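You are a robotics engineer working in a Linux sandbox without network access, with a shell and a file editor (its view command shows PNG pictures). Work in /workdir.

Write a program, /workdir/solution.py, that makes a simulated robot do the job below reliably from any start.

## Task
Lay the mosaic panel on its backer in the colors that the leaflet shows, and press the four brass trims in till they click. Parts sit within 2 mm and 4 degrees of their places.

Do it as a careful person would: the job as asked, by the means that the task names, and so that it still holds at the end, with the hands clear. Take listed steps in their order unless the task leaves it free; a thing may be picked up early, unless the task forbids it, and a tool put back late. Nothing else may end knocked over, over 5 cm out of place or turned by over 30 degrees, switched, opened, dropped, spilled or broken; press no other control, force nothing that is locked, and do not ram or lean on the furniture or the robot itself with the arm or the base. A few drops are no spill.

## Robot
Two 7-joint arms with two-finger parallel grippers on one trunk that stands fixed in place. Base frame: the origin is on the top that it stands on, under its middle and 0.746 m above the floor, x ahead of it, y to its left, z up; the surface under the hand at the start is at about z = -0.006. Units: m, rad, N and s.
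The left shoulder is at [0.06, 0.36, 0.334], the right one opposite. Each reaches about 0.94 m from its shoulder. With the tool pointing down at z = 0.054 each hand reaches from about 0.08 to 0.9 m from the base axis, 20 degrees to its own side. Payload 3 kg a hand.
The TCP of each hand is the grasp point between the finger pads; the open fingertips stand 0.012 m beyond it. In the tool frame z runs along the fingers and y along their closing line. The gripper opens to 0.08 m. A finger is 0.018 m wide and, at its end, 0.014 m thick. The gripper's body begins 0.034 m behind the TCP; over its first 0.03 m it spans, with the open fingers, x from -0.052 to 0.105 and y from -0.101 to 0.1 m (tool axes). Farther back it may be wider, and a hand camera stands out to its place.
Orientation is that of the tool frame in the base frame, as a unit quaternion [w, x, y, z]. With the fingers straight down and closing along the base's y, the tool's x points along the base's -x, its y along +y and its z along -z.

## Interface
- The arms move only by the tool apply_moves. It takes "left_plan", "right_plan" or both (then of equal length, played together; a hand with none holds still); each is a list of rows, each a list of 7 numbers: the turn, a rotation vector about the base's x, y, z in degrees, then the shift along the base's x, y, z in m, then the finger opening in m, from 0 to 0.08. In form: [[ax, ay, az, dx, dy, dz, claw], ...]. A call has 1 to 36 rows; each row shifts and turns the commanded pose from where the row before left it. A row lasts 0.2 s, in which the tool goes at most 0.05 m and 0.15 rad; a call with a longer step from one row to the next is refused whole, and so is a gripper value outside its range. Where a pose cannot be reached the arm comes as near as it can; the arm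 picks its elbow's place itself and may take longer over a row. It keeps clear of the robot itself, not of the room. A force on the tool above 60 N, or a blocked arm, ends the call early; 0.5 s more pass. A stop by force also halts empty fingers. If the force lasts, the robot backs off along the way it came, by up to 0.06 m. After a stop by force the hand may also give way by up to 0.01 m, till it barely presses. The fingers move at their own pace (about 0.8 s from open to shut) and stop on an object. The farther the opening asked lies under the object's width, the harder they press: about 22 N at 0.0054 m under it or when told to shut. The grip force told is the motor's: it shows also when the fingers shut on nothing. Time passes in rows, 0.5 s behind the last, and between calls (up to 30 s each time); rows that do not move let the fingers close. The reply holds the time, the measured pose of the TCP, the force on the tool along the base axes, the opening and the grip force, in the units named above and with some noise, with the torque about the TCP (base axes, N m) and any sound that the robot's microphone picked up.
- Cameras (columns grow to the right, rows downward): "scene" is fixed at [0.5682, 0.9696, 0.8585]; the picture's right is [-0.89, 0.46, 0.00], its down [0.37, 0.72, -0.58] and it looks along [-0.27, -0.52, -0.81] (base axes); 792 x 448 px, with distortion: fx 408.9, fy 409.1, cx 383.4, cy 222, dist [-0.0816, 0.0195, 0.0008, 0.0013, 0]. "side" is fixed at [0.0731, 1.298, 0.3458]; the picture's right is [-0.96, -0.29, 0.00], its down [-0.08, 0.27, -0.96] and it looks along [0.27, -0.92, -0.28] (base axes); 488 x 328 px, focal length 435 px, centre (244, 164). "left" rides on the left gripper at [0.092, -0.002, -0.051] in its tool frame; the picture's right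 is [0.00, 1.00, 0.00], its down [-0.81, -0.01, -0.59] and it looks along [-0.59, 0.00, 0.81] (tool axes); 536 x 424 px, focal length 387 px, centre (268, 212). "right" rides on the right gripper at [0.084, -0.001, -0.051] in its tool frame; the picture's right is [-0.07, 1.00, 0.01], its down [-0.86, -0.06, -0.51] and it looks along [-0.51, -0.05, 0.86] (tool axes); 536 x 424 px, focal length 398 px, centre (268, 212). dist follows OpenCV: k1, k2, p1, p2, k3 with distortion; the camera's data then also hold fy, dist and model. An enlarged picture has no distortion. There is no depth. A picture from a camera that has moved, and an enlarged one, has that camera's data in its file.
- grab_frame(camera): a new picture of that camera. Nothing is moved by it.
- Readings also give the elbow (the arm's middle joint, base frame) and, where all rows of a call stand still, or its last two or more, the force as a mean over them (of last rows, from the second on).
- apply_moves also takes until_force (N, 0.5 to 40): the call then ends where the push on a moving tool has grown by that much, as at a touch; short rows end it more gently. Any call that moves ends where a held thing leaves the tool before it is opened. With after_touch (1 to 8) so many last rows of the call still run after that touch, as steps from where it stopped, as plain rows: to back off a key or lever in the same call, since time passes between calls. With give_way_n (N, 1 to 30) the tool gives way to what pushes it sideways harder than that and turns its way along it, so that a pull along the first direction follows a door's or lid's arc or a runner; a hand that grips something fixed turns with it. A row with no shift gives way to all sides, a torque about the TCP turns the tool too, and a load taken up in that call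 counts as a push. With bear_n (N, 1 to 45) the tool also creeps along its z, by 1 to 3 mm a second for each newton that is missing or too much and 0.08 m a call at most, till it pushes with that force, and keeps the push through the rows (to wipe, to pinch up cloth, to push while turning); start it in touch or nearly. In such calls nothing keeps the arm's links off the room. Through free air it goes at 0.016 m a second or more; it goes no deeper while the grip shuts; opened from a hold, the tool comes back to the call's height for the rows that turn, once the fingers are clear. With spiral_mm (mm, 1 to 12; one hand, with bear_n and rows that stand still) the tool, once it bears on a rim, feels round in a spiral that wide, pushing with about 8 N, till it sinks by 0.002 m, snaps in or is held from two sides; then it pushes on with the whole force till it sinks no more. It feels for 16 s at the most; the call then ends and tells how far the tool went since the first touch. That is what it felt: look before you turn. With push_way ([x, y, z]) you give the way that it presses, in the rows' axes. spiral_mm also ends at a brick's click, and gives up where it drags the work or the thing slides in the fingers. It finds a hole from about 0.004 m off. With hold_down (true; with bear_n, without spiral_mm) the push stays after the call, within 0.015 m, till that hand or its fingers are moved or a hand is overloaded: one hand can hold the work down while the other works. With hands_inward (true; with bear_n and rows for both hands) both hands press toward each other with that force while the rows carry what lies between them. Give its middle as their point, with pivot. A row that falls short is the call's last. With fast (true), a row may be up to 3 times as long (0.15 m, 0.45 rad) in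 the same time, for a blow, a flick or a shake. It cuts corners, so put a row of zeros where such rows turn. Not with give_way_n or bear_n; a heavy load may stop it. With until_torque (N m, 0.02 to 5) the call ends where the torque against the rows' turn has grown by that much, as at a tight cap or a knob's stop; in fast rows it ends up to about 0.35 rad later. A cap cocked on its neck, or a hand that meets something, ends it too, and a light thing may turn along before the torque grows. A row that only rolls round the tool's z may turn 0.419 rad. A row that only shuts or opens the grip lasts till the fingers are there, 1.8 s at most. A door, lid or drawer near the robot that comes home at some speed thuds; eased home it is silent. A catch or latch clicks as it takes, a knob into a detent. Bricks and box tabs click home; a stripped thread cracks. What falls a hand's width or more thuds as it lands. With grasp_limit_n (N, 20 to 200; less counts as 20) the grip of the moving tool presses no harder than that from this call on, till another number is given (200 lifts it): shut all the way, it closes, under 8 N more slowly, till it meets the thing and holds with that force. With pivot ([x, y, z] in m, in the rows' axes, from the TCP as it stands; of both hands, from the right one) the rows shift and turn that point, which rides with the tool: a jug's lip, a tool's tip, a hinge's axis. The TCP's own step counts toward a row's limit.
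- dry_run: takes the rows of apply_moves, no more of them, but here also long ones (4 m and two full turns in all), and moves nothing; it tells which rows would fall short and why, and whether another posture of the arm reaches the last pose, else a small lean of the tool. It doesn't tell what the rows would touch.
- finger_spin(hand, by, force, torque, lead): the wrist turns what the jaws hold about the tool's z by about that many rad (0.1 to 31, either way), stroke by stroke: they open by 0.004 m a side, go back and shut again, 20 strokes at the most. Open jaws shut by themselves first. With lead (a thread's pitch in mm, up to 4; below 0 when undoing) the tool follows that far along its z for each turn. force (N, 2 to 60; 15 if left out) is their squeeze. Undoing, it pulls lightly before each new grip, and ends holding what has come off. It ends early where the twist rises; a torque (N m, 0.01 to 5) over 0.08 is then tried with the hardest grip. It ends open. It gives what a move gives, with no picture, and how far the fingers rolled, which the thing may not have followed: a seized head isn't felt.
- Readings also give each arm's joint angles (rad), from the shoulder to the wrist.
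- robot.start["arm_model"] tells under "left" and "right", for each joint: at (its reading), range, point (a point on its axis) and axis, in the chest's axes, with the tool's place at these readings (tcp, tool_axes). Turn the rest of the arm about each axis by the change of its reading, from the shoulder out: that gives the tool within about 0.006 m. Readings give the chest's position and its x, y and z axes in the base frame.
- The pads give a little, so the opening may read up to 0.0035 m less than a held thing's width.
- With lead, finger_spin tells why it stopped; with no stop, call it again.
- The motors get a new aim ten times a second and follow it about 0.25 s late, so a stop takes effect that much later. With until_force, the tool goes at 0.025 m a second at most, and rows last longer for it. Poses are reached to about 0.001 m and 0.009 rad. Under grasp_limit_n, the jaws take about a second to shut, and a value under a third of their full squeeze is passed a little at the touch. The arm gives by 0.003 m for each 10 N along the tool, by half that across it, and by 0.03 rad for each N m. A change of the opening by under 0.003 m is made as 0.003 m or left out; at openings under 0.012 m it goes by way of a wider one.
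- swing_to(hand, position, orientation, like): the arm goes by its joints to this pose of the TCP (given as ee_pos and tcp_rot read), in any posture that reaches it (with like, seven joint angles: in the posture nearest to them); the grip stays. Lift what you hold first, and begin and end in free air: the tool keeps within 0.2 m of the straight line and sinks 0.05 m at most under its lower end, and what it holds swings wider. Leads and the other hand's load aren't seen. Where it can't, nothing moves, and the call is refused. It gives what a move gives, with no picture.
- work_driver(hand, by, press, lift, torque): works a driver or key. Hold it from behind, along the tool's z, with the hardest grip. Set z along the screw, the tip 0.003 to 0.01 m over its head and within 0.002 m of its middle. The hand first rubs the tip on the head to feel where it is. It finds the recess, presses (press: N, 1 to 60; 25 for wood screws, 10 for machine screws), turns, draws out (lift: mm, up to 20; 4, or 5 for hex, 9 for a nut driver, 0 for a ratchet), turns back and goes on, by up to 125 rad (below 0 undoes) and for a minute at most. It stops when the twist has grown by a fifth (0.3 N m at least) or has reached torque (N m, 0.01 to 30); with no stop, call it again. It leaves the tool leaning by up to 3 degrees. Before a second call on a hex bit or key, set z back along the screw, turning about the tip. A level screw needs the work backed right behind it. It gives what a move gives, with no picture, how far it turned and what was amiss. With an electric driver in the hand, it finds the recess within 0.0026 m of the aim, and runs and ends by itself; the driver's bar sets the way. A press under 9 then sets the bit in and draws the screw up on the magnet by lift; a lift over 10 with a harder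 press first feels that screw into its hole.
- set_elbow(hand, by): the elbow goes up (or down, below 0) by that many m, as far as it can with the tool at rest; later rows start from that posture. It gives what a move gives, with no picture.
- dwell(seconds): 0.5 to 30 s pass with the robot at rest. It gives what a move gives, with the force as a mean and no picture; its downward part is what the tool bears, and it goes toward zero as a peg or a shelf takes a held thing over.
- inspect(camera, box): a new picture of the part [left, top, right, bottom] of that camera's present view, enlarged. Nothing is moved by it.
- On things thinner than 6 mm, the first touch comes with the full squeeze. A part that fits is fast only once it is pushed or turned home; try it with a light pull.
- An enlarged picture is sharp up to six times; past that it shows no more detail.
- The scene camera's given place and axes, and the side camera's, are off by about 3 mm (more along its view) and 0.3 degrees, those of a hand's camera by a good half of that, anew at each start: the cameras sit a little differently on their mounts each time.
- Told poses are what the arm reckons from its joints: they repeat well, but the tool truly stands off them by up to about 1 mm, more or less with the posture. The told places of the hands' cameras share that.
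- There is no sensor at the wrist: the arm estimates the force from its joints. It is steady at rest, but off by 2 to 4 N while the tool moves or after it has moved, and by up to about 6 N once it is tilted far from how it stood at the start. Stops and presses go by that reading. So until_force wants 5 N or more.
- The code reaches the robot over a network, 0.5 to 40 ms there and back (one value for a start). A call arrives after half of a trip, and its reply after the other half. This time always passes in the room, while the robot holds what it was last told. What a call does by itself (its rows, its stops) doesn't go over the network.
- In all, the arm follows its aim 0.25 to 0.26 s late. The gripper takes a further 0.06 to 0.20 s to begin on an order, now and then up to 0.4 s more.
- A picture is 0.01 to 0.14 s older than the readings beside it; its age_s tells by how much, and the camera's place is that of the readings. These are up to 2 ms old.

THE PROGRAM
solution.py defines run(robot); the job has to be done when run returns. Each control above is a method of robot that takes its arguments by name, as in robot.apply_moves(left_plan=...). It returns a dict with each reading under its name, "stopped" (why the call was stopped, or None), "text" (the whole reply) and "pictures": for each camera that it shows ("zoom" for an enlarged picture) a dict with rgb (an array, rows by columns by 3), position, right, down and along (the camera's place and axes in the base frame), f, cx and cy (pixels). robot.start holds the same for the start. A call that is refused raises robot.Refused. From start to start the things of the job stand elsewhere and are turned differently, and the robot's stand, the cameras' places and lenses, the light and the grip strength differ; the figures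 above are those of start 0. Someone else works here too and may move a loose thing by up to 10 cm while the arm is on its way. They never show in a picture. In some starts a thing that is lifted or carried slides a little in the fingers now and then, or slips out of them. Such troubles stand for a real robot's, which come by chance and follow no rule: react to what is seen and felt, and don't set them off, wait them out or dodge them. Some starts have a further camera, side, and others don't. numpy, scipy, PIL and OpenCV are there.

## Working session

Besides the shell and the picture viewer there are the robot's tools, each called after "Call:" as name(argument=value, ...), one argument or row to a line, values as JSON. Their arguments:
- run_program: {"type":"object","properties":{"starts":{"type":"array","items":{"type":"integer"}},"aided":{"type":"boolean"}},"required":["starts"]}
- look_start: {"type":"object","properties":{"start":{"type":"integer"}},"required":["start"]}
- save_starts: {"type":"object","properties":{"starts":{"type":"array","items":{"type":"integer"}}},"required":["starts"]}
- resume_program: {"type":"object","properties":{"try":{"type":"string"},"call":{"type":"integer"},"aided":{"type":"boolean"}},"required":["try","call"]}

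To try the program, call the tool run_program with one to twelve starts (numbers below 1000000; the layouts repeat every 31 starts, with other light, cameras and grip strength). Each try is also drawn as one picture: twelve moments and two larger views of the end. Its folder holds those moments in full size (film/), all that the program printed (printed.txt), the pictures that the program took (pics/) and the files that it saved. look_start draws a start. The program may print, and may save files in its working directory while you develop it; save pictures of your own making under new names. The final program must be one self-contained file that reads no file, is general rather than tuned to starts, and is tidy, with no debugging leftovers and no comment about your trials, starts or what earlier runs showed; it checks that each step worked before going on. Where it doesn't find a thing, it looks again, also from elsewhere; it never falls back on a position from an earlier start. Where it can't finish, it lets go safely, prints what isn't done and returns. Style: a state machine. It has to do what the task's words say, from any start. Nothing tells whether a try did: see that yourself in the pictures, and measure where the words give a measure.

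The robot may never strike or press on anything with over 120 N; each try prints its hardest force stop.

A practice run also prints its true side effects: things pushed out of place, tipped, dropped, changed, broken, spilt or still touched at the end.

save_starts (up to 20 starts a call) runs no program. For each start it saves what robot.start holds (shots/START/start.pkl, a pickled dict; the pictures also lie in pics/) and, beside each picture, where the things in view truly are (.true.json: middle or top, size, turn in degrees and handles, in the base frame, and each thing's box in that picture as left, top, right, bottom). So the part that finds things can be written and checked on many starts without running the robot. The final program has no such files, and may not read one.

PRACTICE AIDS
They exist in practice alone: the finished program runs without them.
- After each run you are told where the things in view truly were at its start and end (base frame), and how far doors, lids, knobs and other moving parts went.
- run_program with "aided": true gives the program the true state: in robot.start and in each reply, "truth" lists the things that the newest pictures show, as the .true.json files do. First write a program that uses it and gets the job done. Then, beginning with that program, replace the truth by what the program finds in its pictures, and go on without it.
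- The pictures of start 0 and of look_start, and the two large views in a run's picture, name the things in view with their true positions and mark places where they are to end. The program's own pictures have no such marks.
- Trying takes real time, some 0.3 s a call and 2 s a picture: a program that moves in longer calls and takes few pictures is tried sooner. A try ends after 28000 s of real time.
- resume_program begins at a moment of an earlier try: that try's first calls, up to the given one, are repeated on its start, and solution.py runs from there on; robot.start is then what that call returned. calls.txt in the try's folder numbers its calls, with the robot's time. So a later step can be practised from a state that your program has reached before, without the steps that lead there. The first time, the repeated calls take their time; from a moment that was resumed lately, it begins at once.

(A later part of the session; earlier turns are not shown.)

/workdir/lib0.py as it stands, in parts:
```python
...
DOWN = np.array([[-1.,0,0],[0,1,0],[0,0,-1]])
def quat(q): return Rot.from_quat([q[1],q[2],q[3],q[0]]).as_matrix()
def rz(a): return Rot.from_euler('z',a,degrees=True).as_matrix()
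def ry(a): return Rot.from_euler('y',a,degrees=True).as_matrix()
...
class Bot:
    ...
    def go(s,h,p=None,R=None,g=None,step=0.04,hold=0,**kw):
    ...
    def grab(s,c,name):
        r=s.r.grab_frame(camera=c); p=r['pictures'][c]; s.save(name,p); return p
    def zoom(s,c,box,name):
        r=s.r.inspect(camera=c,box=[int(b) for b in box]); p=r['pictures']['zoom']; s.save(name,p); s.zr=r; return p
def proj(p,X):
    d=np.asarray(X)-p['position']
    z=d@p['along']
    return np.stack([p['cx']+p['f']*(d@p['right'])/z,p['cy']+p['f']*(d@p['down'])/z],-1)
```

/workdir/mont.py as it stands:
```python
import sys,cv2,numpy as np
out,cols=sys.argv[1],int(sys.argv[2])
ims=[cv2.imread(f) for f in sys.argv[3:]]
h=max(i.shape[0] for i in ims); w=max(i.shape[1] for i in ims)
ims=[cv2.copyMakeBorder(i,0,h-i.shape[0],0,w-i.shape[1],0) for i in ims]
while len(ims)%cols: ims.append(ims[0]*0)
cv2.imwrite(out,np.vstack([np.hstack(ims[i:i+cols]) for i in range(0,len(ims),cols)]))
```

View /workdir/ov0.png

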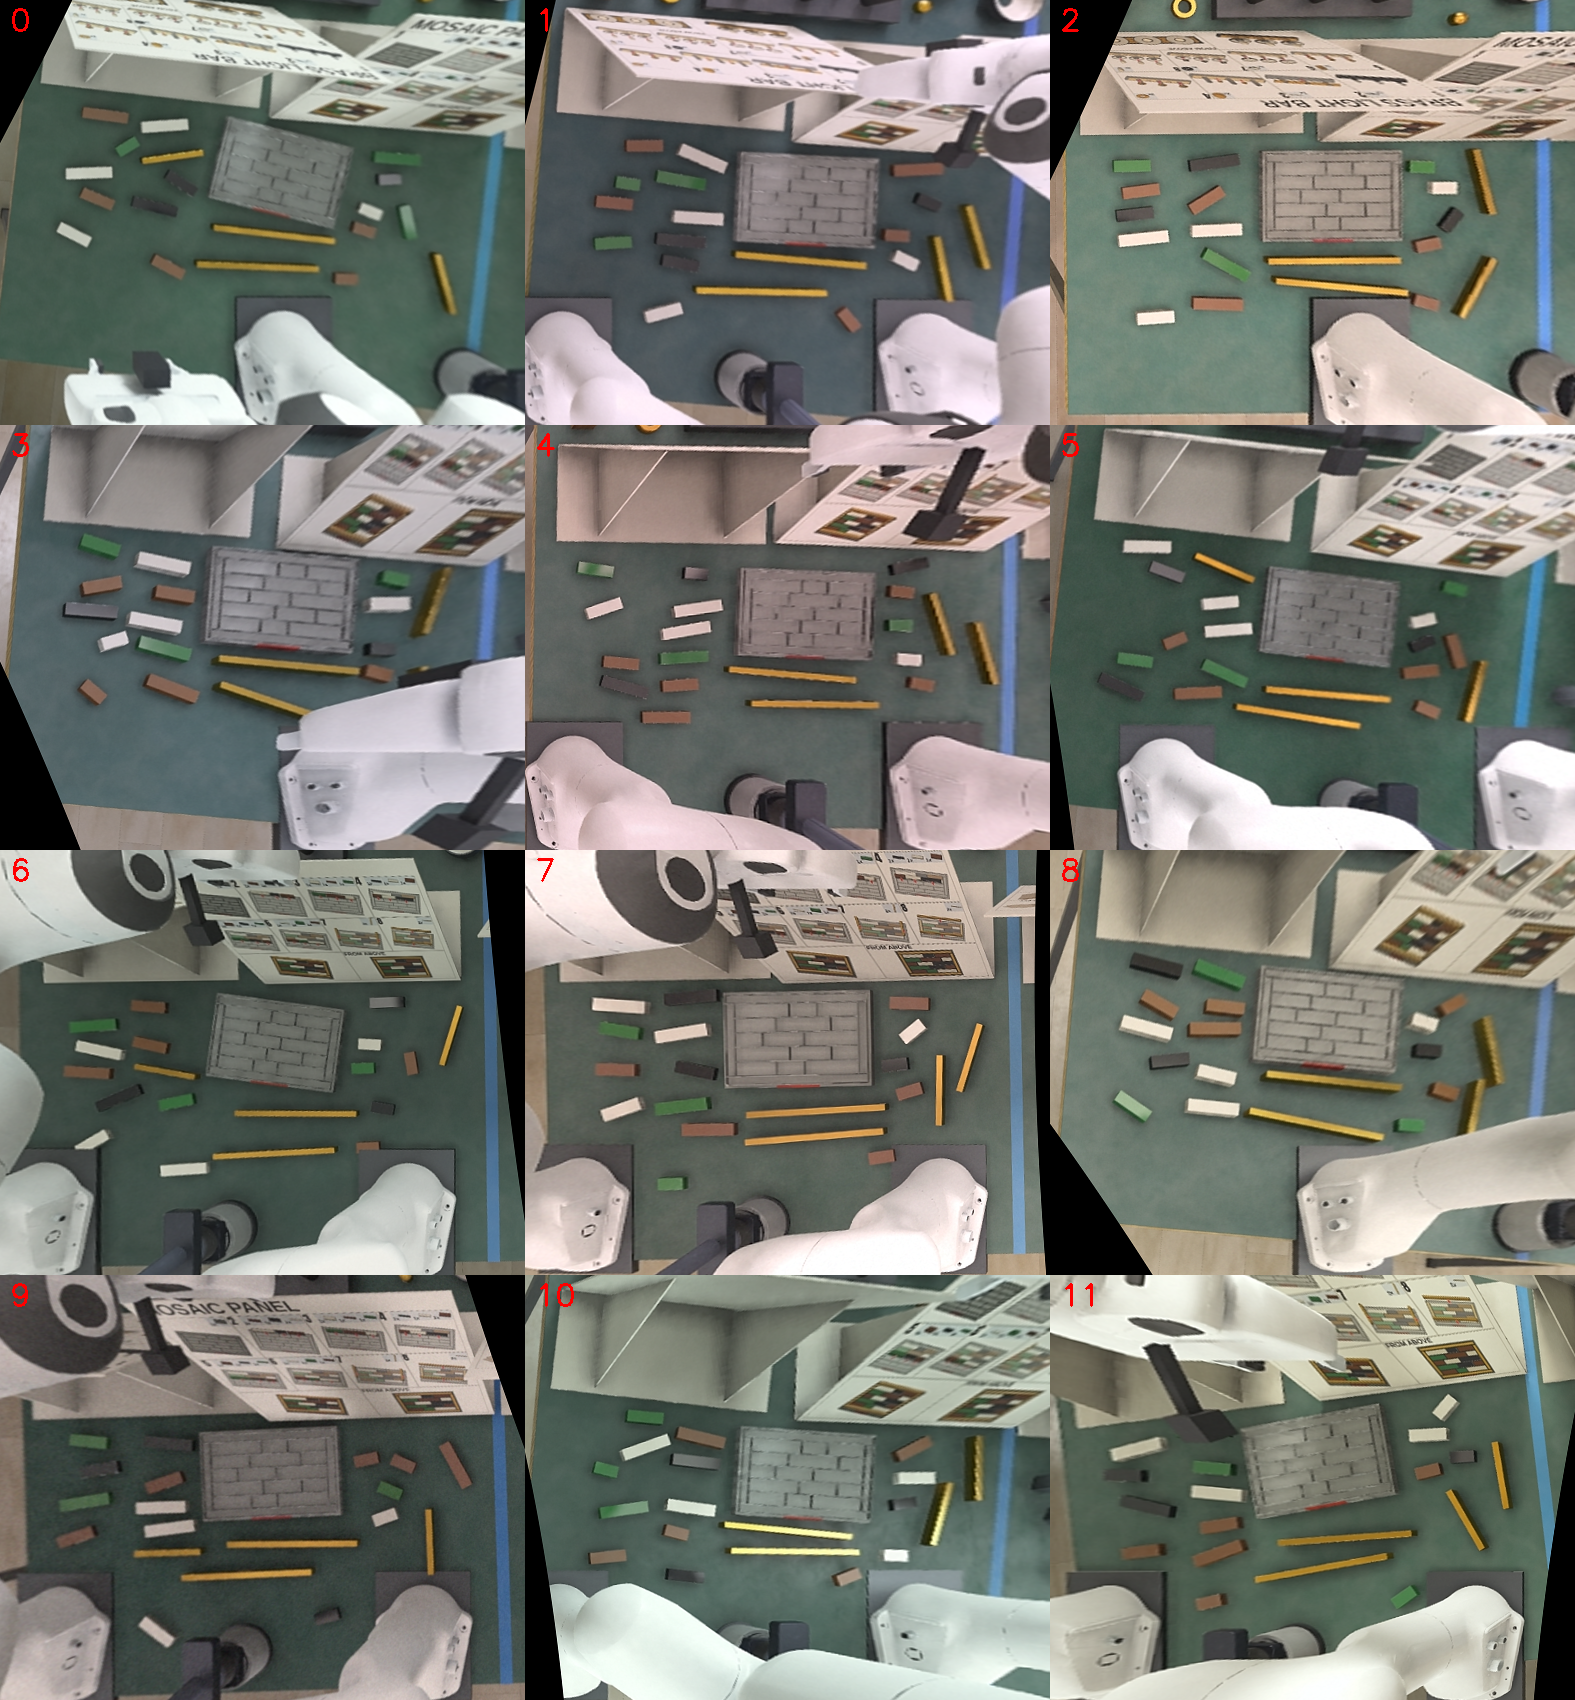

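```bash
cd /workdir; cat > ex2.py <<'E'
def toq(R):
    x,y,z,w=Rot.from_matrix(R).as_quat(); return [float(w),float(x),float(y),float(z)]
def swing(b,h,p,R,like=None):
    kw={} if like is None else dict(like=like)
    b.last=b.r.swing_to(hand=h,position=[float(x) for x in p],orientation=toq(R),**kw)
    b.p[h]=np.array(p,float); b.R[h]=R
    print('swing',b.last['text'].replace('\n',' | '))
def zoomat(b,c,p,X,z,name):
    u,v=proj(p,X); w,h=268/z,212/z
    u=np.clip(u,w,536-w); v=np.clip(v,h,424-h)
    return b.zoom(c,[u-w,v-h,u+w,v+h],name)
def run(robot):
    b=Bot(robot)
    b.go('left',[0.6,0.19,0.36]); b.go('left',[0.4,0.25,0.36])
    b.go('right',[0.549,-0.297,0.36]); b.go('right',[0.36,-0.15,0.36])
    b.go('right',[0.33,-0.1,0.2],hold=3)
    # left camera looks along -y, level
    Rl=rz(-90)@ry(-54)@DOWN
    swing(b,'left',[0.33,0.10,0.27],Rl)
    b.go('left',hold=3)
    p=b.grab('left','g0')
    zoomat(b,'left',p,b.p['right'],6,'g0z')
    zoomat(b,'left',p,b.p['right']+[0,0,0.06],1.5,'g0y')
    b.go('right',R=rz(90)@DOWN,g=0.02,hold=5)
    p=b.grab('left','g1')
    zoomat(b,'left',p,b.p['right'],6,'g1z')
    zoomat(b,'left',p,b.p['right']+[0,0,0.06],1.5,'g1y')
    swing(b,'left',[0.35,0.45,0.35],DOWN)
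    # backer views with right, camera looking along +y
    for i,(y,z) in enumerate([(-0.19,0.035),(-0.08,0.035),(-0.08,0.10),(-0.12,0.2)]):
        r=b.go('right',[0.37,y,z],g=0.08,hold=3); print(r['text'].replace('\n',' | '))
        p=b.grab('right',f'b{i}')
        if i<2:
            zoomat(b,'right',p,[0.37,y-0.03,0.006],3,f'b{i}z')
            zoomat(b,'right',p,[0.39,y+0.03,0.006],6,f'b{i}y')
    # touch heights
    b.go('right',[0.37,-0.145,0.04],g=0.0,hold=3)
    def touch(x,y):
        b.go('right',[x,y,0.04],hold=2)
        r=b.go('right',[x,y,0.0],step=0.002,until_force=6); print('touch',x,y,r['text'].replace('\n',' | '))
        r=robot.dwell(seconds=0.5); print(r['text'].replace('\n',' | '))
        b.go('right',[x,y,0.04])
    touch(0.37,-0.145); touch(0.36,-0.26)
    # push the backer along +y
    b.go('right',[0.37,-0.245,0.04]); b.go('right',[0.37,-0.245,0.016],hold=2); print(b.last['text'].replace('\n',' | '))
    r=b.go('right',[0.37,-0.222,0.016],step=0.002,until_force=15); print(r['text'].replace('\n',' | '))
    b.go('right',[0.37,-0.245,0.016]); b.go('right',[0.37,-0.245,0.1])
    p=b.grab('right','e')
E
cat lib0.py ex2.py > solution.py
```

```text
(no output)
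```

Call:
run_program(
  starts=[7],
  aided=true,
)

```text
start 7: the program ran to its end; ended at 49 s after 42 calls; force stops 0; side effects: none; picture: runs/005_start7/film.png
truly, at the start (base frame, m): ribbed backer middle [0.37, -0.079, 0.006], turned -89.0 degrees; long white tile middle [0.381, 0.155, 0.002], turned -81.0 degrees; short black tile middle [0.319, -0.271, 0.002], turned -83.0 degrees; medium brown tile middle [0.441, -0.3, 0.002], turned -92.0 degrees; medium green tile middle [0.387, 0.279, 0.002], turned 80.0 degrees; long brown tile middle [0.189, 0.102, 0.002], turned -89.0 degrees; short white tile middle [0.385, -0.306, 0.002], turned -51.0 degrees; short brown tile middle [0.266, -0.3, 0.002], turned -73.0 degrees; medium white tile middle [0.229, 0.275, 0.002], turned -71.0 degrees; long black tile middle [0.453, 0.137, 0.002], turned -85.0 degrees; long green tile middle [0.235, 0.155, 0.002], turned -83.0 degrees; medium black tile middle [0.307, 0.128, 0.002], turned 78.0 degrees; short brown tile middle [0.135, -0.244, 0.002], turned -82.0 degrees; medium brown tile middle [0.309, 0.286, 0.002], turned -92.0 degrees; short green tile middle [0.081, 0.177, 0.002], turned -88.0 degrees; long white tile middle [0.436, 0.279, 0.002], turned -94.0 degrees
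truly, at the end (base frame, m): ribbed backer middle [0.369, -0.067, 0.006], turned -89.0 degrees; long white tile middle [0.381, 0.155, 0.002], turned -81.0 degrees; short black tile middle [0.319, -0.271, 0.002], turned -83.0 degrees; medium brown tile middle [0.441, -0.3, 0.002], turned -92.0 degrees; medium green tile middle [0.387, 0.279, 0.002], turned 80.0 degrees; long brown tile middle [0.189, 0.102, 0.002], turned -89.0 degrees; short white tile middle [0.385, -0.306, 0.002], turned -51.0 degrees; short brown tile middle [0.266, -0.3, 0.002], turned -73.0 degrees; medium white tile middle [0.229, 0.275, 0.002], turned -71.0 degrees; long black tile middle [0.453, 0.137, 0.002], turned -85.0 degrees; long green tile middle [0.235, 0.155, 0.002], turned -83.0 degrees; medium black tile middle [0.307, 0.128, 0.002], turned 78.0 degrees; short brown tile middle [0.135, -0.244, 0.002], turned -82.0 degrees; medium brown tile middle [0.309, 0.286, 0.002], turned -92.0 degrees; short green tile middle [0.081, 0.177, 0.002], turned -88.0 degrees; long white tile middle [0.436, 0.279, 0.002], turned -94.0 degrees
, 1.0, -0.001] | left_ft_force: [-0.8, -1.5, -0.2] | left_mean force: [-0.77, -1.45, -0.27] | left_torque: [0.08, -0.11, -0.12] | left_gripper_width: 0.0799 | left_grasp_force: 0.0 | left_joint angles: [-1.011, -0.984, 0.585, 2.705, 0.492, 1.361, -0.77] | left_elbow: [-0.021, 0.145, 0.566] | right_ee_pos: [0.3592, -0.2604, 0.0094] | right_tcp_rot: [-0.001, 0.708, -0.707, 0.0] | right_ft_force: [0.9, -0.4, 1.7] | right_mean force: [0.78, -0.42, 1.76] | right_torque: [-0.02, 0.09, 0.0] | right_gripper_width: 0.0 | right_grasp_force: 48.7 | right_joint angles: [0.319, 0.33, -0.028, 2.902, -0.115, -0.094, -1.166] | right_elbow: [0.232, -0.3061, 0.6059] | chest position: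 [-0.0002, -0.0, 0.3341] | chest axes: [[1.0, 0.0, 0.0], [0.0, 1.0, 0.0], [0.0, 0.0, 1.0]]
time_s: 43.8 | left_ee_pos: [0.35, 0.4501, 0.3501] | left_tcp_rot: [0.0, 0.0, 1.0, -0.001] | left_ft_force: [-0.7, -1.0, -0.5] | left_mean force: [-0.7, -1.05, -0.42] | left_torque: [0.04, -0.07, -0.16] | left_gripper_width: 0.0799 | left_grasp_force: 0.1 | left_joint angles: [-1.009, -0.983, 0.585, 2.705, 0.49, 1.361, -0.77] | left_elbow: [-0.021, 0.1449, 0.5661] | right_ee_pos: [0.3699, -0.2449, 0.016] | right_tcp_rot: [-0.001, 0.708, -0.707, 0.0] | right_ft_force: [1.0, -0.2, 1.1] | right_mean force: [1.24, -0.23, 0.8] | right_torque: [-0.13, 0.2, -0.1] | right_gripper_width: 0.0 | right_grasp_force: 48.8 | right_joint angles: [0.333, 0.312, -0.012, 2.869, -0.127, -0.042, -1.122] | right_elbow: [0.2261, -0.3039, 0.6099] | right joints allow a turn about the tool's z of: [4.189, -3.316] | chest position: [-0.0002, -0.0, 0.3341] | chest axes: [[1.0, 0.0, 0.0], [0.0, 1.0, 0.0], [0.0, 0.0, 1.0]]
time_s: 46.7 | left_ee_pos: [0.35, 0.4501, 0.3501] | left_tcp_rot: [0.0, 0.0, 1.0, -0.001] | left_ft_force: [-0.6, -1.0, -0.4] | left_torque: [0.04, -0.09, -0.18] | left_gripper_width: 0.0799 | left_grasp_force: 0.1 | left_joint angles: [-1.009, -0.983, 0.585, 2.705, 0.49, 1.361, -0.77] | left_elbow: [-0.021, 0.1449, 0.5661] | right_ee_pos: [0.3698, -0.2221, 0.0156] | right_tcp_rot: [-0.001, 0.708, -0.707, 0.0] | right_ft_force: [1.1, -1.2, -0.5] | right_torque: [0.0, 0.18, 0.01] | right_gripper_width: 0.0 | right_grasp_force: 48.4 | right_joint angles: [0.396, 0.319, -0.005, 2.845, -0.106, -0.024, -1.075] | right_elbow: [0.224, -0.292, 0.608] | right joints allow a turn about the tool's z of: [4.189, -3.491] | chest position: [-0.0002, -0.0, 0.3341] | chest axes: [[1.0, 0.0, 0.0], [0.0, 1.0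, 0.0], [0.0, 0.0, 1.0]]
```

```bash
cd /workdir/runs/005_start7; python3 - <<'E'
for l in open('printed.txt'):
    print(' | '.join(x for x in l.strip().split(' | ') if not x.startswith(('left_','chest')) and 'elbow' not in x and 'torque' not in x and 'allow' not in x))
E
python3 ../../mont.py /workdir/m1.png 3 g0.png g0y.png g0z.png g1.png g1y.png g1z.png;  python3 ../../mont.py /workdir/m2.png 3 b0.png b0z.png b0y.png b1.png b1z.png b1y.png b2.png b3.png e.png
```

```text
swing time_s: 11.8 | right_ee_pos: [0.3294, -0.0996, 0.1996] | right_tcp_rot: [0.0, 0.0, 1.0, 0.0] | right_ft_force: [1.3, 0.8, 0.4] | right_gripper_width: 0.0799 | right_grasp_force: 0.0 | right_joint angles: [0.332, -0.328, 0.473, 2.775, 0.237, 0.674, 0.597]
swing time_s: 20.0 | right_ee_pos: [0.3299, -0.0997, 0.1997] | right_tcp_rot: [0.0, -0.707, 0.707, 0.0] | right_ft_force: [0.5, -0.3, -0.7] | right_gripper_width: 0.0194 | right_grasp_force: 0.0 | right_joint angles: [0.572, -0.3, 0.213, 2.777, 0.101, 0.66, -0.876]
time_s: 22.1 | right_ee_pos: [0.37, -0.19, 0.0345] | right_tcp_rot: [-0.001, -0.707, 0.707, 0.0] | right_ft_force: [0.4, -0.9, 0.3] | right_mean force: [0.73, -1.19, -0.11] | right_gripper_width: 0.0799 | right_grasp_force: 0.0 | right_joint angles: [0.431, 0.251, 0.035, 2.824, -0.136, 0.07, -0.969]
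time_s: 23.9 | right_ee_pos: [0.3701, -0.0794, 0.0351] | right_tcp_rot: [-0.001, -0.707, 0.707, 0.0] | right_ft_force: [0.2, -0.4, 0.1] | right_mean force: [0.26, -0.34, 0.11] | right_gripper_width: 0.0799 | right_grasp_force: 0.0 | right_joint angles: [0.646, 0.335, 0.065, 2.628, -0.119, 0.182, -0.749]
time_s: 25.5 | right_ee_pos: [0.3695, -0.0795, 0.1] | right_tcp_rot: [-0.001, -0.707, 0.707, 0.0] | right_ft_force: [0.9, -0.1, -0.6] | right_mean force: [0.52, -0.14, -0.25] | right_gripper_width: 0.0799 | right_grasp_force: 0.1 | right_joint angles: [0.592, 0.119, 0.134, 2.667, -0.045, 0.36, -0.801]
time_s: 27.2 | right_ee_pos: [0.3702, -0.1196, 0.1991] | right_tcp_rot: [-0.001, -0.707, 0.707, 0.0] | right_ft_force: [-0.1, -0.2, 0.0] | right_mean force: [-0.08, -0.47, 0.18] | right_gripper_width: 0.0799 | right_grasp_force: 0.0 | right_joint angles: [0.553, -0.241, 0.112, 2.724, 0.044, 0.658, -0.942]
STOP stopped in row 10 (right hand): the force on the tool changed by as much as was asked; the commanded pose now lies on the row's line, as far along as the tool got
touch 0.37 -0.145 time_s: 33.0 | right_ee_pos: [0.3706, -0.1442, 0.0249] | right_tcp_rot: [-0.001, 0.708, -0.707, 0.0] | right_ft_force: [1.3, 0.4, 1.0] | right_gripper_width: 0.0 | right_grasp_force: 48.6 | right_joint angles: [0.576, 0.319, 0.016, 2.745, -0.058, 0.073, -0.925] | stopped in row 10 (right hand): the force on the tool changed by as much as was asked; the commanded pose now lies on the row's line, as far along as the tool got
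time_s: 34.0 | right_ee_pos: [0.3695, -0.1444, 0.025] | right_tcp_rot: [-0.001, 0.708, -0.707, 0.0] | right_ft_force: [1.2, -0.6, 1.2] | right_mean force: [1.44, -0.13, 1.33] | right_gripper_width: 0.0 | right_grasp_force: 48.6 | right_joint angles: [0.578, 0.318, 0.016, 2.747, -0.056, 0.075, -0.923]
STOP stopped in row 17 (right hand): the force on the tool changed by as much as was asked; the commanded pose now lies on the row's line, as far along as the tool got
touch 0.36 -0.26 time_s: 40.2 | right_ee_pos: [0.3591, -0.2604, 0.0094] | right_tcp_rot: [-0.001, 0.708, -0.707, 0.0] | right_ft_force: [0.6, -0.3, 1.0] | right_gripper_width: 0.0 | right_grasp_force: 49.0 | right_joint angles: [0.321, 0.33, -0.03, 2.902, -0.115, -0.094, -1.166] | stopped in row 17 (right hand): the force on the tool changed by as much as was asked; the commanded pose now lies on the row's line, as far along as the tool got
time_s: 41.2 | right_ee_pos: [0.3592, -0.2604, 0.0094] | right_tcp_rot: [-0.001, 0.708, -0.707, 0.0] | right_ft_force: [0.9, -0.4, 1.7] | right_mean force: [0.78, -0.42, 1.76] | right_gripper_width: 0.0 | right_grasp_force: 48.7 | right_joint angles: [0.319, 0.33, -0.028, 2.902, -0.115, -0.094, -1.166]
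time_s: 43.8 | right_ee_pos: [0.3699, -0.2449, 0.016] | right_tcp_rot: [-0.001, 0.708, -0.707, 0.0] | right_ft_force: [1.0, -0.2, 1.1] | right_mean force: [1.24, -0.23, 0.8] | right_gripper_width: 0.0 | right_grasp_force: 48.8 | right_joint angles: [0.333, 0.312, -0.012, 2.869, -0.127, -0.042, -1.122]
time_s: 46.7 | right_ee_pos: [0.3698, -0.2221, 0.0156] | right_tcp_rot: [-0.001, 0.708, -0.707, 0.0] | right_ft_force: [1.1, -1.2, -0.5] | right_gripper_width: 0.0 | right_grasp_force: 48.4 | right_joint angles: [0.396, 0.319, -0.005, 2.845, -0.106, -0.024, -1.075]
```

View /workdir/m1.png

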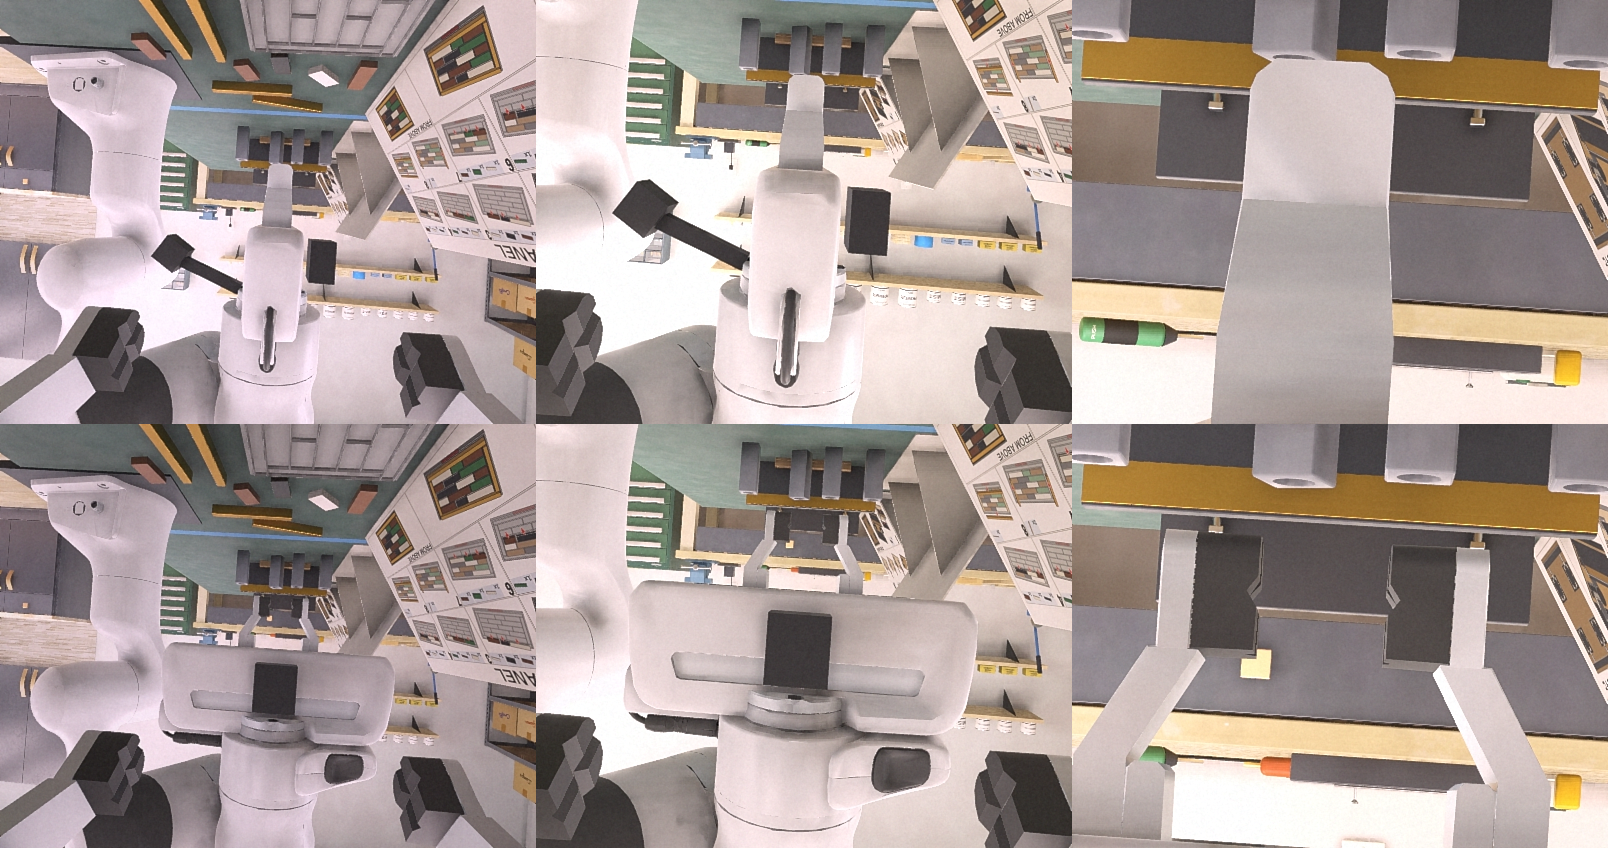

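View /workdir/m2.png

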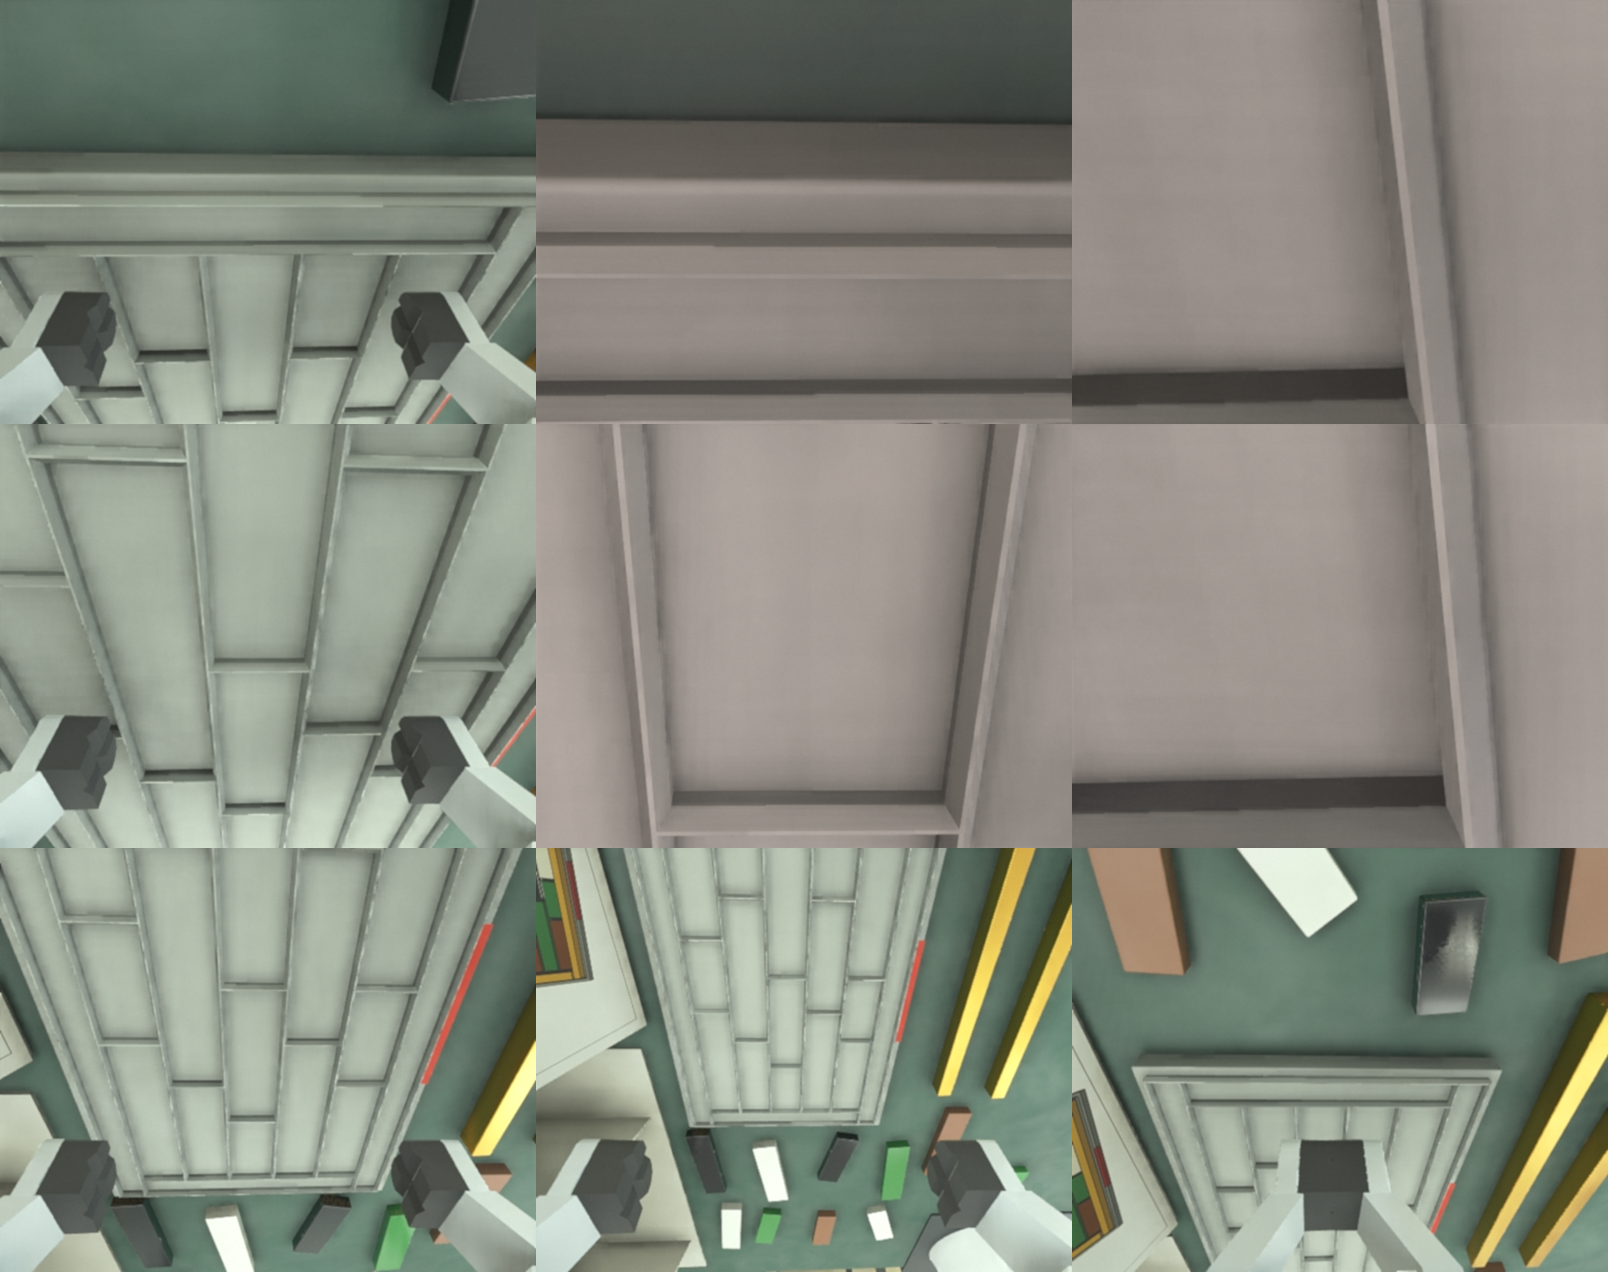

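```bash
cd /workdir; cat > dims.py <<'E'
import pickle,json,glob,numpy as np
from scipy.optimize import linprog
rows=[]
for n in range(21):
    T=max((json.load(open(f))['things'] for f in glob.glob(f'shots/{n}/pics/*.true.json')),key=len)
    rows.append(T[0]['size']+[T[1]['size'][0],T[3]['size'][0],T[2]['size'][0],T[1]['size'][1],T[1]['size'][2]])
r=np.array(rows)*1000
s=r[:,0]/274
for k,nm in enumerate('L W H long med short w t'.split()):
    print(nm,'mean %.2f'%(r[:,k]/s).mean(),'range %.2f %.2f'%(((r[:,k]-.5)/((r[:,0]+.5)/274)).max(),((r[:,k]+.5)/((r[:,0]-.5)/274)).min()))
for f in glob.glob('runs/00[45]*/*.pkl'):
    p,l=pickle.load(open(f,'rb'))
    for t in l.get('truth',[]):
        if 'tile' not in t['name'] and 'backer' not in t['name']: print(f,t)
from lib0 import *
def ray(p,u,v): d=p['along']+p['right']*(u-p['cx'])/p['f']+p['down']*(v-p['cy'])/p['f']; return d/np.linalg.norm(d)
def onz(p,u,v,z): d=ray(p,u,v); return p['position']+d*(z-p['position'][2])/d[2]
def L(f): return pickle.load(open(f,'rb'))[0]
p=L('runs/005_start7/b0z.pkl'); print(p['position'])
g=p['rgb'].astype(float).mean(2)[:,258:278].mean(1); d=np.diff(g)
for v in range(2,421):
    if abs(d[v])>2.0 and abs(d[v])>=abs(d[v-2:v+3]).max(): r_=ray(p,268,v+1); print(v+1,round(d[v],1),'dy/dz',round(r_[1]/-r_[2],4))
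E
python3 dims.py; python3 - <<'E'
import cv2
a=cv2.imread('/workdir/shots/3/pics/000_side.png');b=cv2.imread('/workdir/shots/11/pics/000_side.png');c=cv2.imread('/workdir/shots/8/pics/000_side.png');d=cv2.imread('/workdir/shots/10/pics/000_side.png')
import numpy as np
cv2.imwrite('/workdir/m1.png',cv2.resize(np.vstack([np.hstack([a,b]),np.hstack([c,d])]),None,fx=1.6,fy=1.6,interpolation=cv2.INTER_CUBIC))
E
```

```text
L mean 274.00 range 273.06 274.94
W mean 178.25 range 178.13 178.56
H mean 15.95 range 15.89 15.95
long mean 97.60 range 97.43 97.75
med mean 72.65 range 72.60 72.84
short mean 47.76 range 47.67 47.84
w mean 22.81 range 22.87 22.96
t mean 9.98 range 9.87 10.03
[ 0.3742 -0.2703  0.0833]
116 -2.4 dy/dz 0.5278
122 13.2 dy/dz 0.5349
175 3.0 dy/dz 0.6002
179 8.8 dy/dz 0.6053
186 2.9 dy/dz 0.6144
195 -2.8 dy/dz 0.6261
229 -2.1 dy/dz 0.6717
233 -9.5 dy/dz 0.6772
247 16.2 dy/dz 0.6968
251 2.6 dy/dz 0.7024
274 4.4 dy/dz 0.7356
279 -4.8 dy/dz 0.7429
375 -2.8 dy/dz 0.895
380 -11.9 dy/dz 0.9036
395 15.9 dy/dz 0.9296
399 3.6 dy/dz 0.9366
420 15.5 dy/dz 0.9744
```

View /workdir/m1.png

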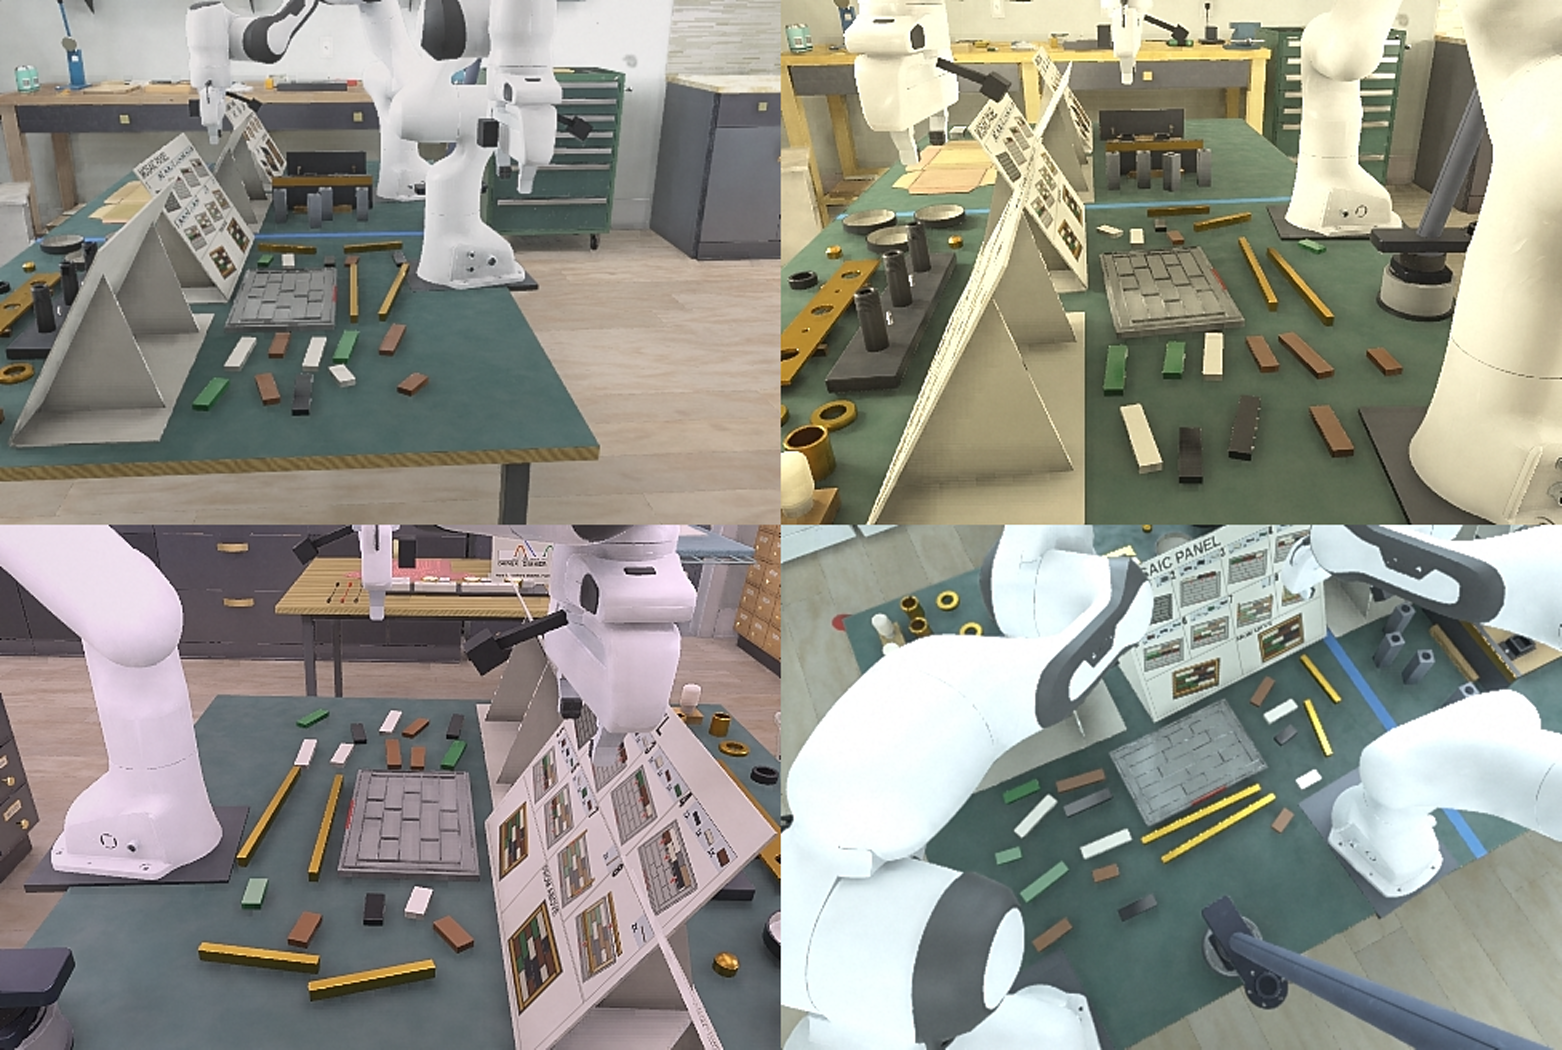

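```bash
cd /workdir; cat > dims2.py <<'E'
import pickle,json,glob,numpy as np
from scipy.optimize import least_squares
from lib0 import *
np.set_printoptions(precision=4,suppress=True)
def ray(p,u,v): d=p['along']+p['right']*(u-p['cx'])/p['f']+p['down']*(v-p['cy'])/p['f']; return d/np.linalg.norm(d)
def onz(p,u,v,z): d=ray(p,u,v); return p['position']+d*(z-p['position'][2])/d[2]
def onplane(p,u,v,o,n): d=ray(p,u,v); return p['position']+d*((o-p['position'])@n)/(d@n)
def L(f): return pickle.load(open(f,'rb'))[0]
p=L('runs/004_start7/leafall.pkl')
F=lambda u,v:((1072-u)/2,(848-v)/2)
A=onz(p,*F(83,699),0.0);B=onz(p,*F(988,723),0.0); e=(B-A)/np.linalg.norm(B-A);print(A,B,np.linalg.norm(B-A))
for o,uv in((A,(92,250)),(B,(988,280))):
    C=onplane(p,*F(*uv),o,e); d=C-o; print(C,np.degrees(np.arctan2(np.hypot(*d[:2]),d[2])))
n=np.cross(e,d); n/=np.linalg.norm(n); up=d/np.linalg.norm(d)
for uv in((530,70),(627,541),(858,544),(858,695),(626,690)):
    C=onplane(p,*F(*uv),A,n); print(uv,C,(C-A)@e,(C-A)@up)
# other stand, start 11 side picture
p=pickle.load(open('shots/11/start.pkl','rb'))['pictures']['side']
G=lambda u,v:((u-781)/1.6,v/1.6)
a=onz(p,*G(1085,313),-0.004);b=onz(p,*G(1085,520),-0.004); e=(b-a)/np.linalg.norm(b-a); nx=np.cross(e,[0,0,1]);print('plate edge',a,b)
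g=onz(p,*G(1073,469),-0.003); t=onplane(p,*G(993,298),g,e); print('gusset',g,t,(g-a)@nx,(t-a)@nx)
g=onz(p,*G(1075,340),-0.003); t=onplane(p,*G(1030,222),g,e); print('gusset',g,t,(g-a)@nx,(t-a)@nx)
p=pickle.load(open('shots/3/start.pkl','rb'))['pictures']['side']
G=lambda u,v:((u)/1.6,v/1.6)
a=onz(p,*G(211,314),0.001);b=onz(p,*G(160,440),0.001); e=(b-a)/np.linalg.norm(b-a); nx=np.cross(e,[0,0,1]);print('plate edge',a,b)
for o,uv in((a,(168,190)),(b,(14,445)),(b,(103,246))):
    t=onplane(p,*G(*uv),o,e); print(t,(t-a)@nx)
g=onz(p,*G(165,406),0.002); t=onplane(p,*G(106,275),g,e); print('gusset',g,t,(g-a)@nx,(t-a)@nx)
# post, start 8 side
p=pickle.load(open('shots/11/start.pkl','rb'))['pictures']['side']
G=lambda u,v:((u-781)/1.6,v/1.6)
c=onz(p,*G(1415,305),-0.006); print('post',c,onz(p,*G(1378,300),-0.006))
for uv in((1373,235),(1435,225),(1470,100)): print(onplane(p,*G(*uv),c,np.array([0,1.,0])))
p=pickle.load(open('shots/10/start.pkl','rb'))['pictures']['side']
G=lambda u,v:((u-781)/1.6,(v-525)/1.6)
print(onz(p,*G(1213,900),0.09),onz(p,*G(1275,1005),0.09),onz(p,*G(1228,952),0.0))
print('plate',[onz(p,*G(*uv),0.0) for uv in((1300,825),(1378,915))],onz(p,*G(1400,735),0.0))
# hand silhouette from g0y / g1y in tool frame
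for f,ax,pts in(('g0y',0,[(250,75),(287,75),(215,170),(304,170),(312,188),(354,190),(353,254),(77,212),(110,180),(142,205),(105,238),(210,255),(213,335),(295,335),(180,290),(325,290)]),('g1y',1,[(95,160),(425,178),(440,200),(80,290),(435,305),(412,350),(400,385),(180,330),(205,165),(228,88)])):
    p,l=pickle.load(open(f'runs/005_start7/{f}.pkl','rb')); o=np.array(l['right_ee_pos']);R=quat(l['right_tcp_rot'])
    print(f,[tuple(np.round((R.T@(onplane(p,*uv,o,R[:,1-ax])-o))[[ax,2]]*1000).astype(int).tolist()) for uv in pts])
E
python3 dims2.py
```

```text
[ 0.4831 -0.042   0.    ] [ 0.4929 -0.4672  0.    ] 0.42525502460415393
[ 0.5941 -0.0395  0.1887] 30.477184520131136
[ 0.5928 -0.4649  0.1747] 29.747063372787657
(530, 70) [ 0.6378 -0.254   0.2621] 0.2154660641116102 0.30187014131444495
(627, 541) [ 0.5289 -0.3031  0.0696] 0.26208069765133013 0.08014796463744714
(858, 544) [ 0.5314 -0.4085  0.0697] 0.3674801922325656 0.08023172586994136
(858, 695) [ 0.4972 -0.4094  0.0097] 0.3675902270757977 0.011199708078146941
(626, 690) [ 0.4945 -0.3038  0.0094] 0.261929427129042 0.010856887827973068
plate edge [ 0.4909  0.0321 -0.004 ] [ 0.445   0.4223 -0.004 ]
gusset [ 0.4642  0.3583 -0.003 ] [0.5196 0.3648 0.1887] 0.011662010981730265 0.06735781454737698
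gusset [ 0.495   0.1105 -0.003 ] [0.5391 0.1157 0.1672] 0.013271939528873188 0.057676406492684615
plate edge [0.5378 0.5047 0.001 ] [0.5649 0.9203 0.001 ]
[0.5922 0.5011 0.2353] 0.05458385927743636
[0.7472 0.9084 0.0026] 0.1826759921801366
[0.6034 0.9178 0.2658] 0.03853593519432549
gusset [0.5712 0.8346 0.002 ] [0.6272 0.8309 0.1995] 0.011831491594520177 0.06799923134262126
post [-0.0009  0.0067 -0.006 ] [ 0.0496 -0.0102 -0.006 ]
[0.0767 0.0067 0.1067]
[-0.0096  0.0067  0.1217]
[-0.0264  0.0067  0.2958]
[0.0806 0.0003 0.09  ] [-0.1107  0.0061  0.09  ] [-0.0029  0.0146  0.    ]
plate [array([ 0.1228, -0.2362,  0.    ]), array([-0.092 , -0.2573,  0.    ])] [ 0.1724 -0.5268  0.    ]
g0y [(17, 22), (-6, 24), (34, -37), (-20, -33), (-26, -44), (-51, -43), (-53, -81), (117, -69), (98, -48), (77, -61), (98, -83), (33, -89), (28, -137), (-21, -132), (50, -111), (-37, -104)]
g1y [(109, -36), (-92, -33), (-102, -45), (112, -116), (-102, -108), (-91, -135), (-85, -157), (49, -135), (41, -34), (30, 14)]
```

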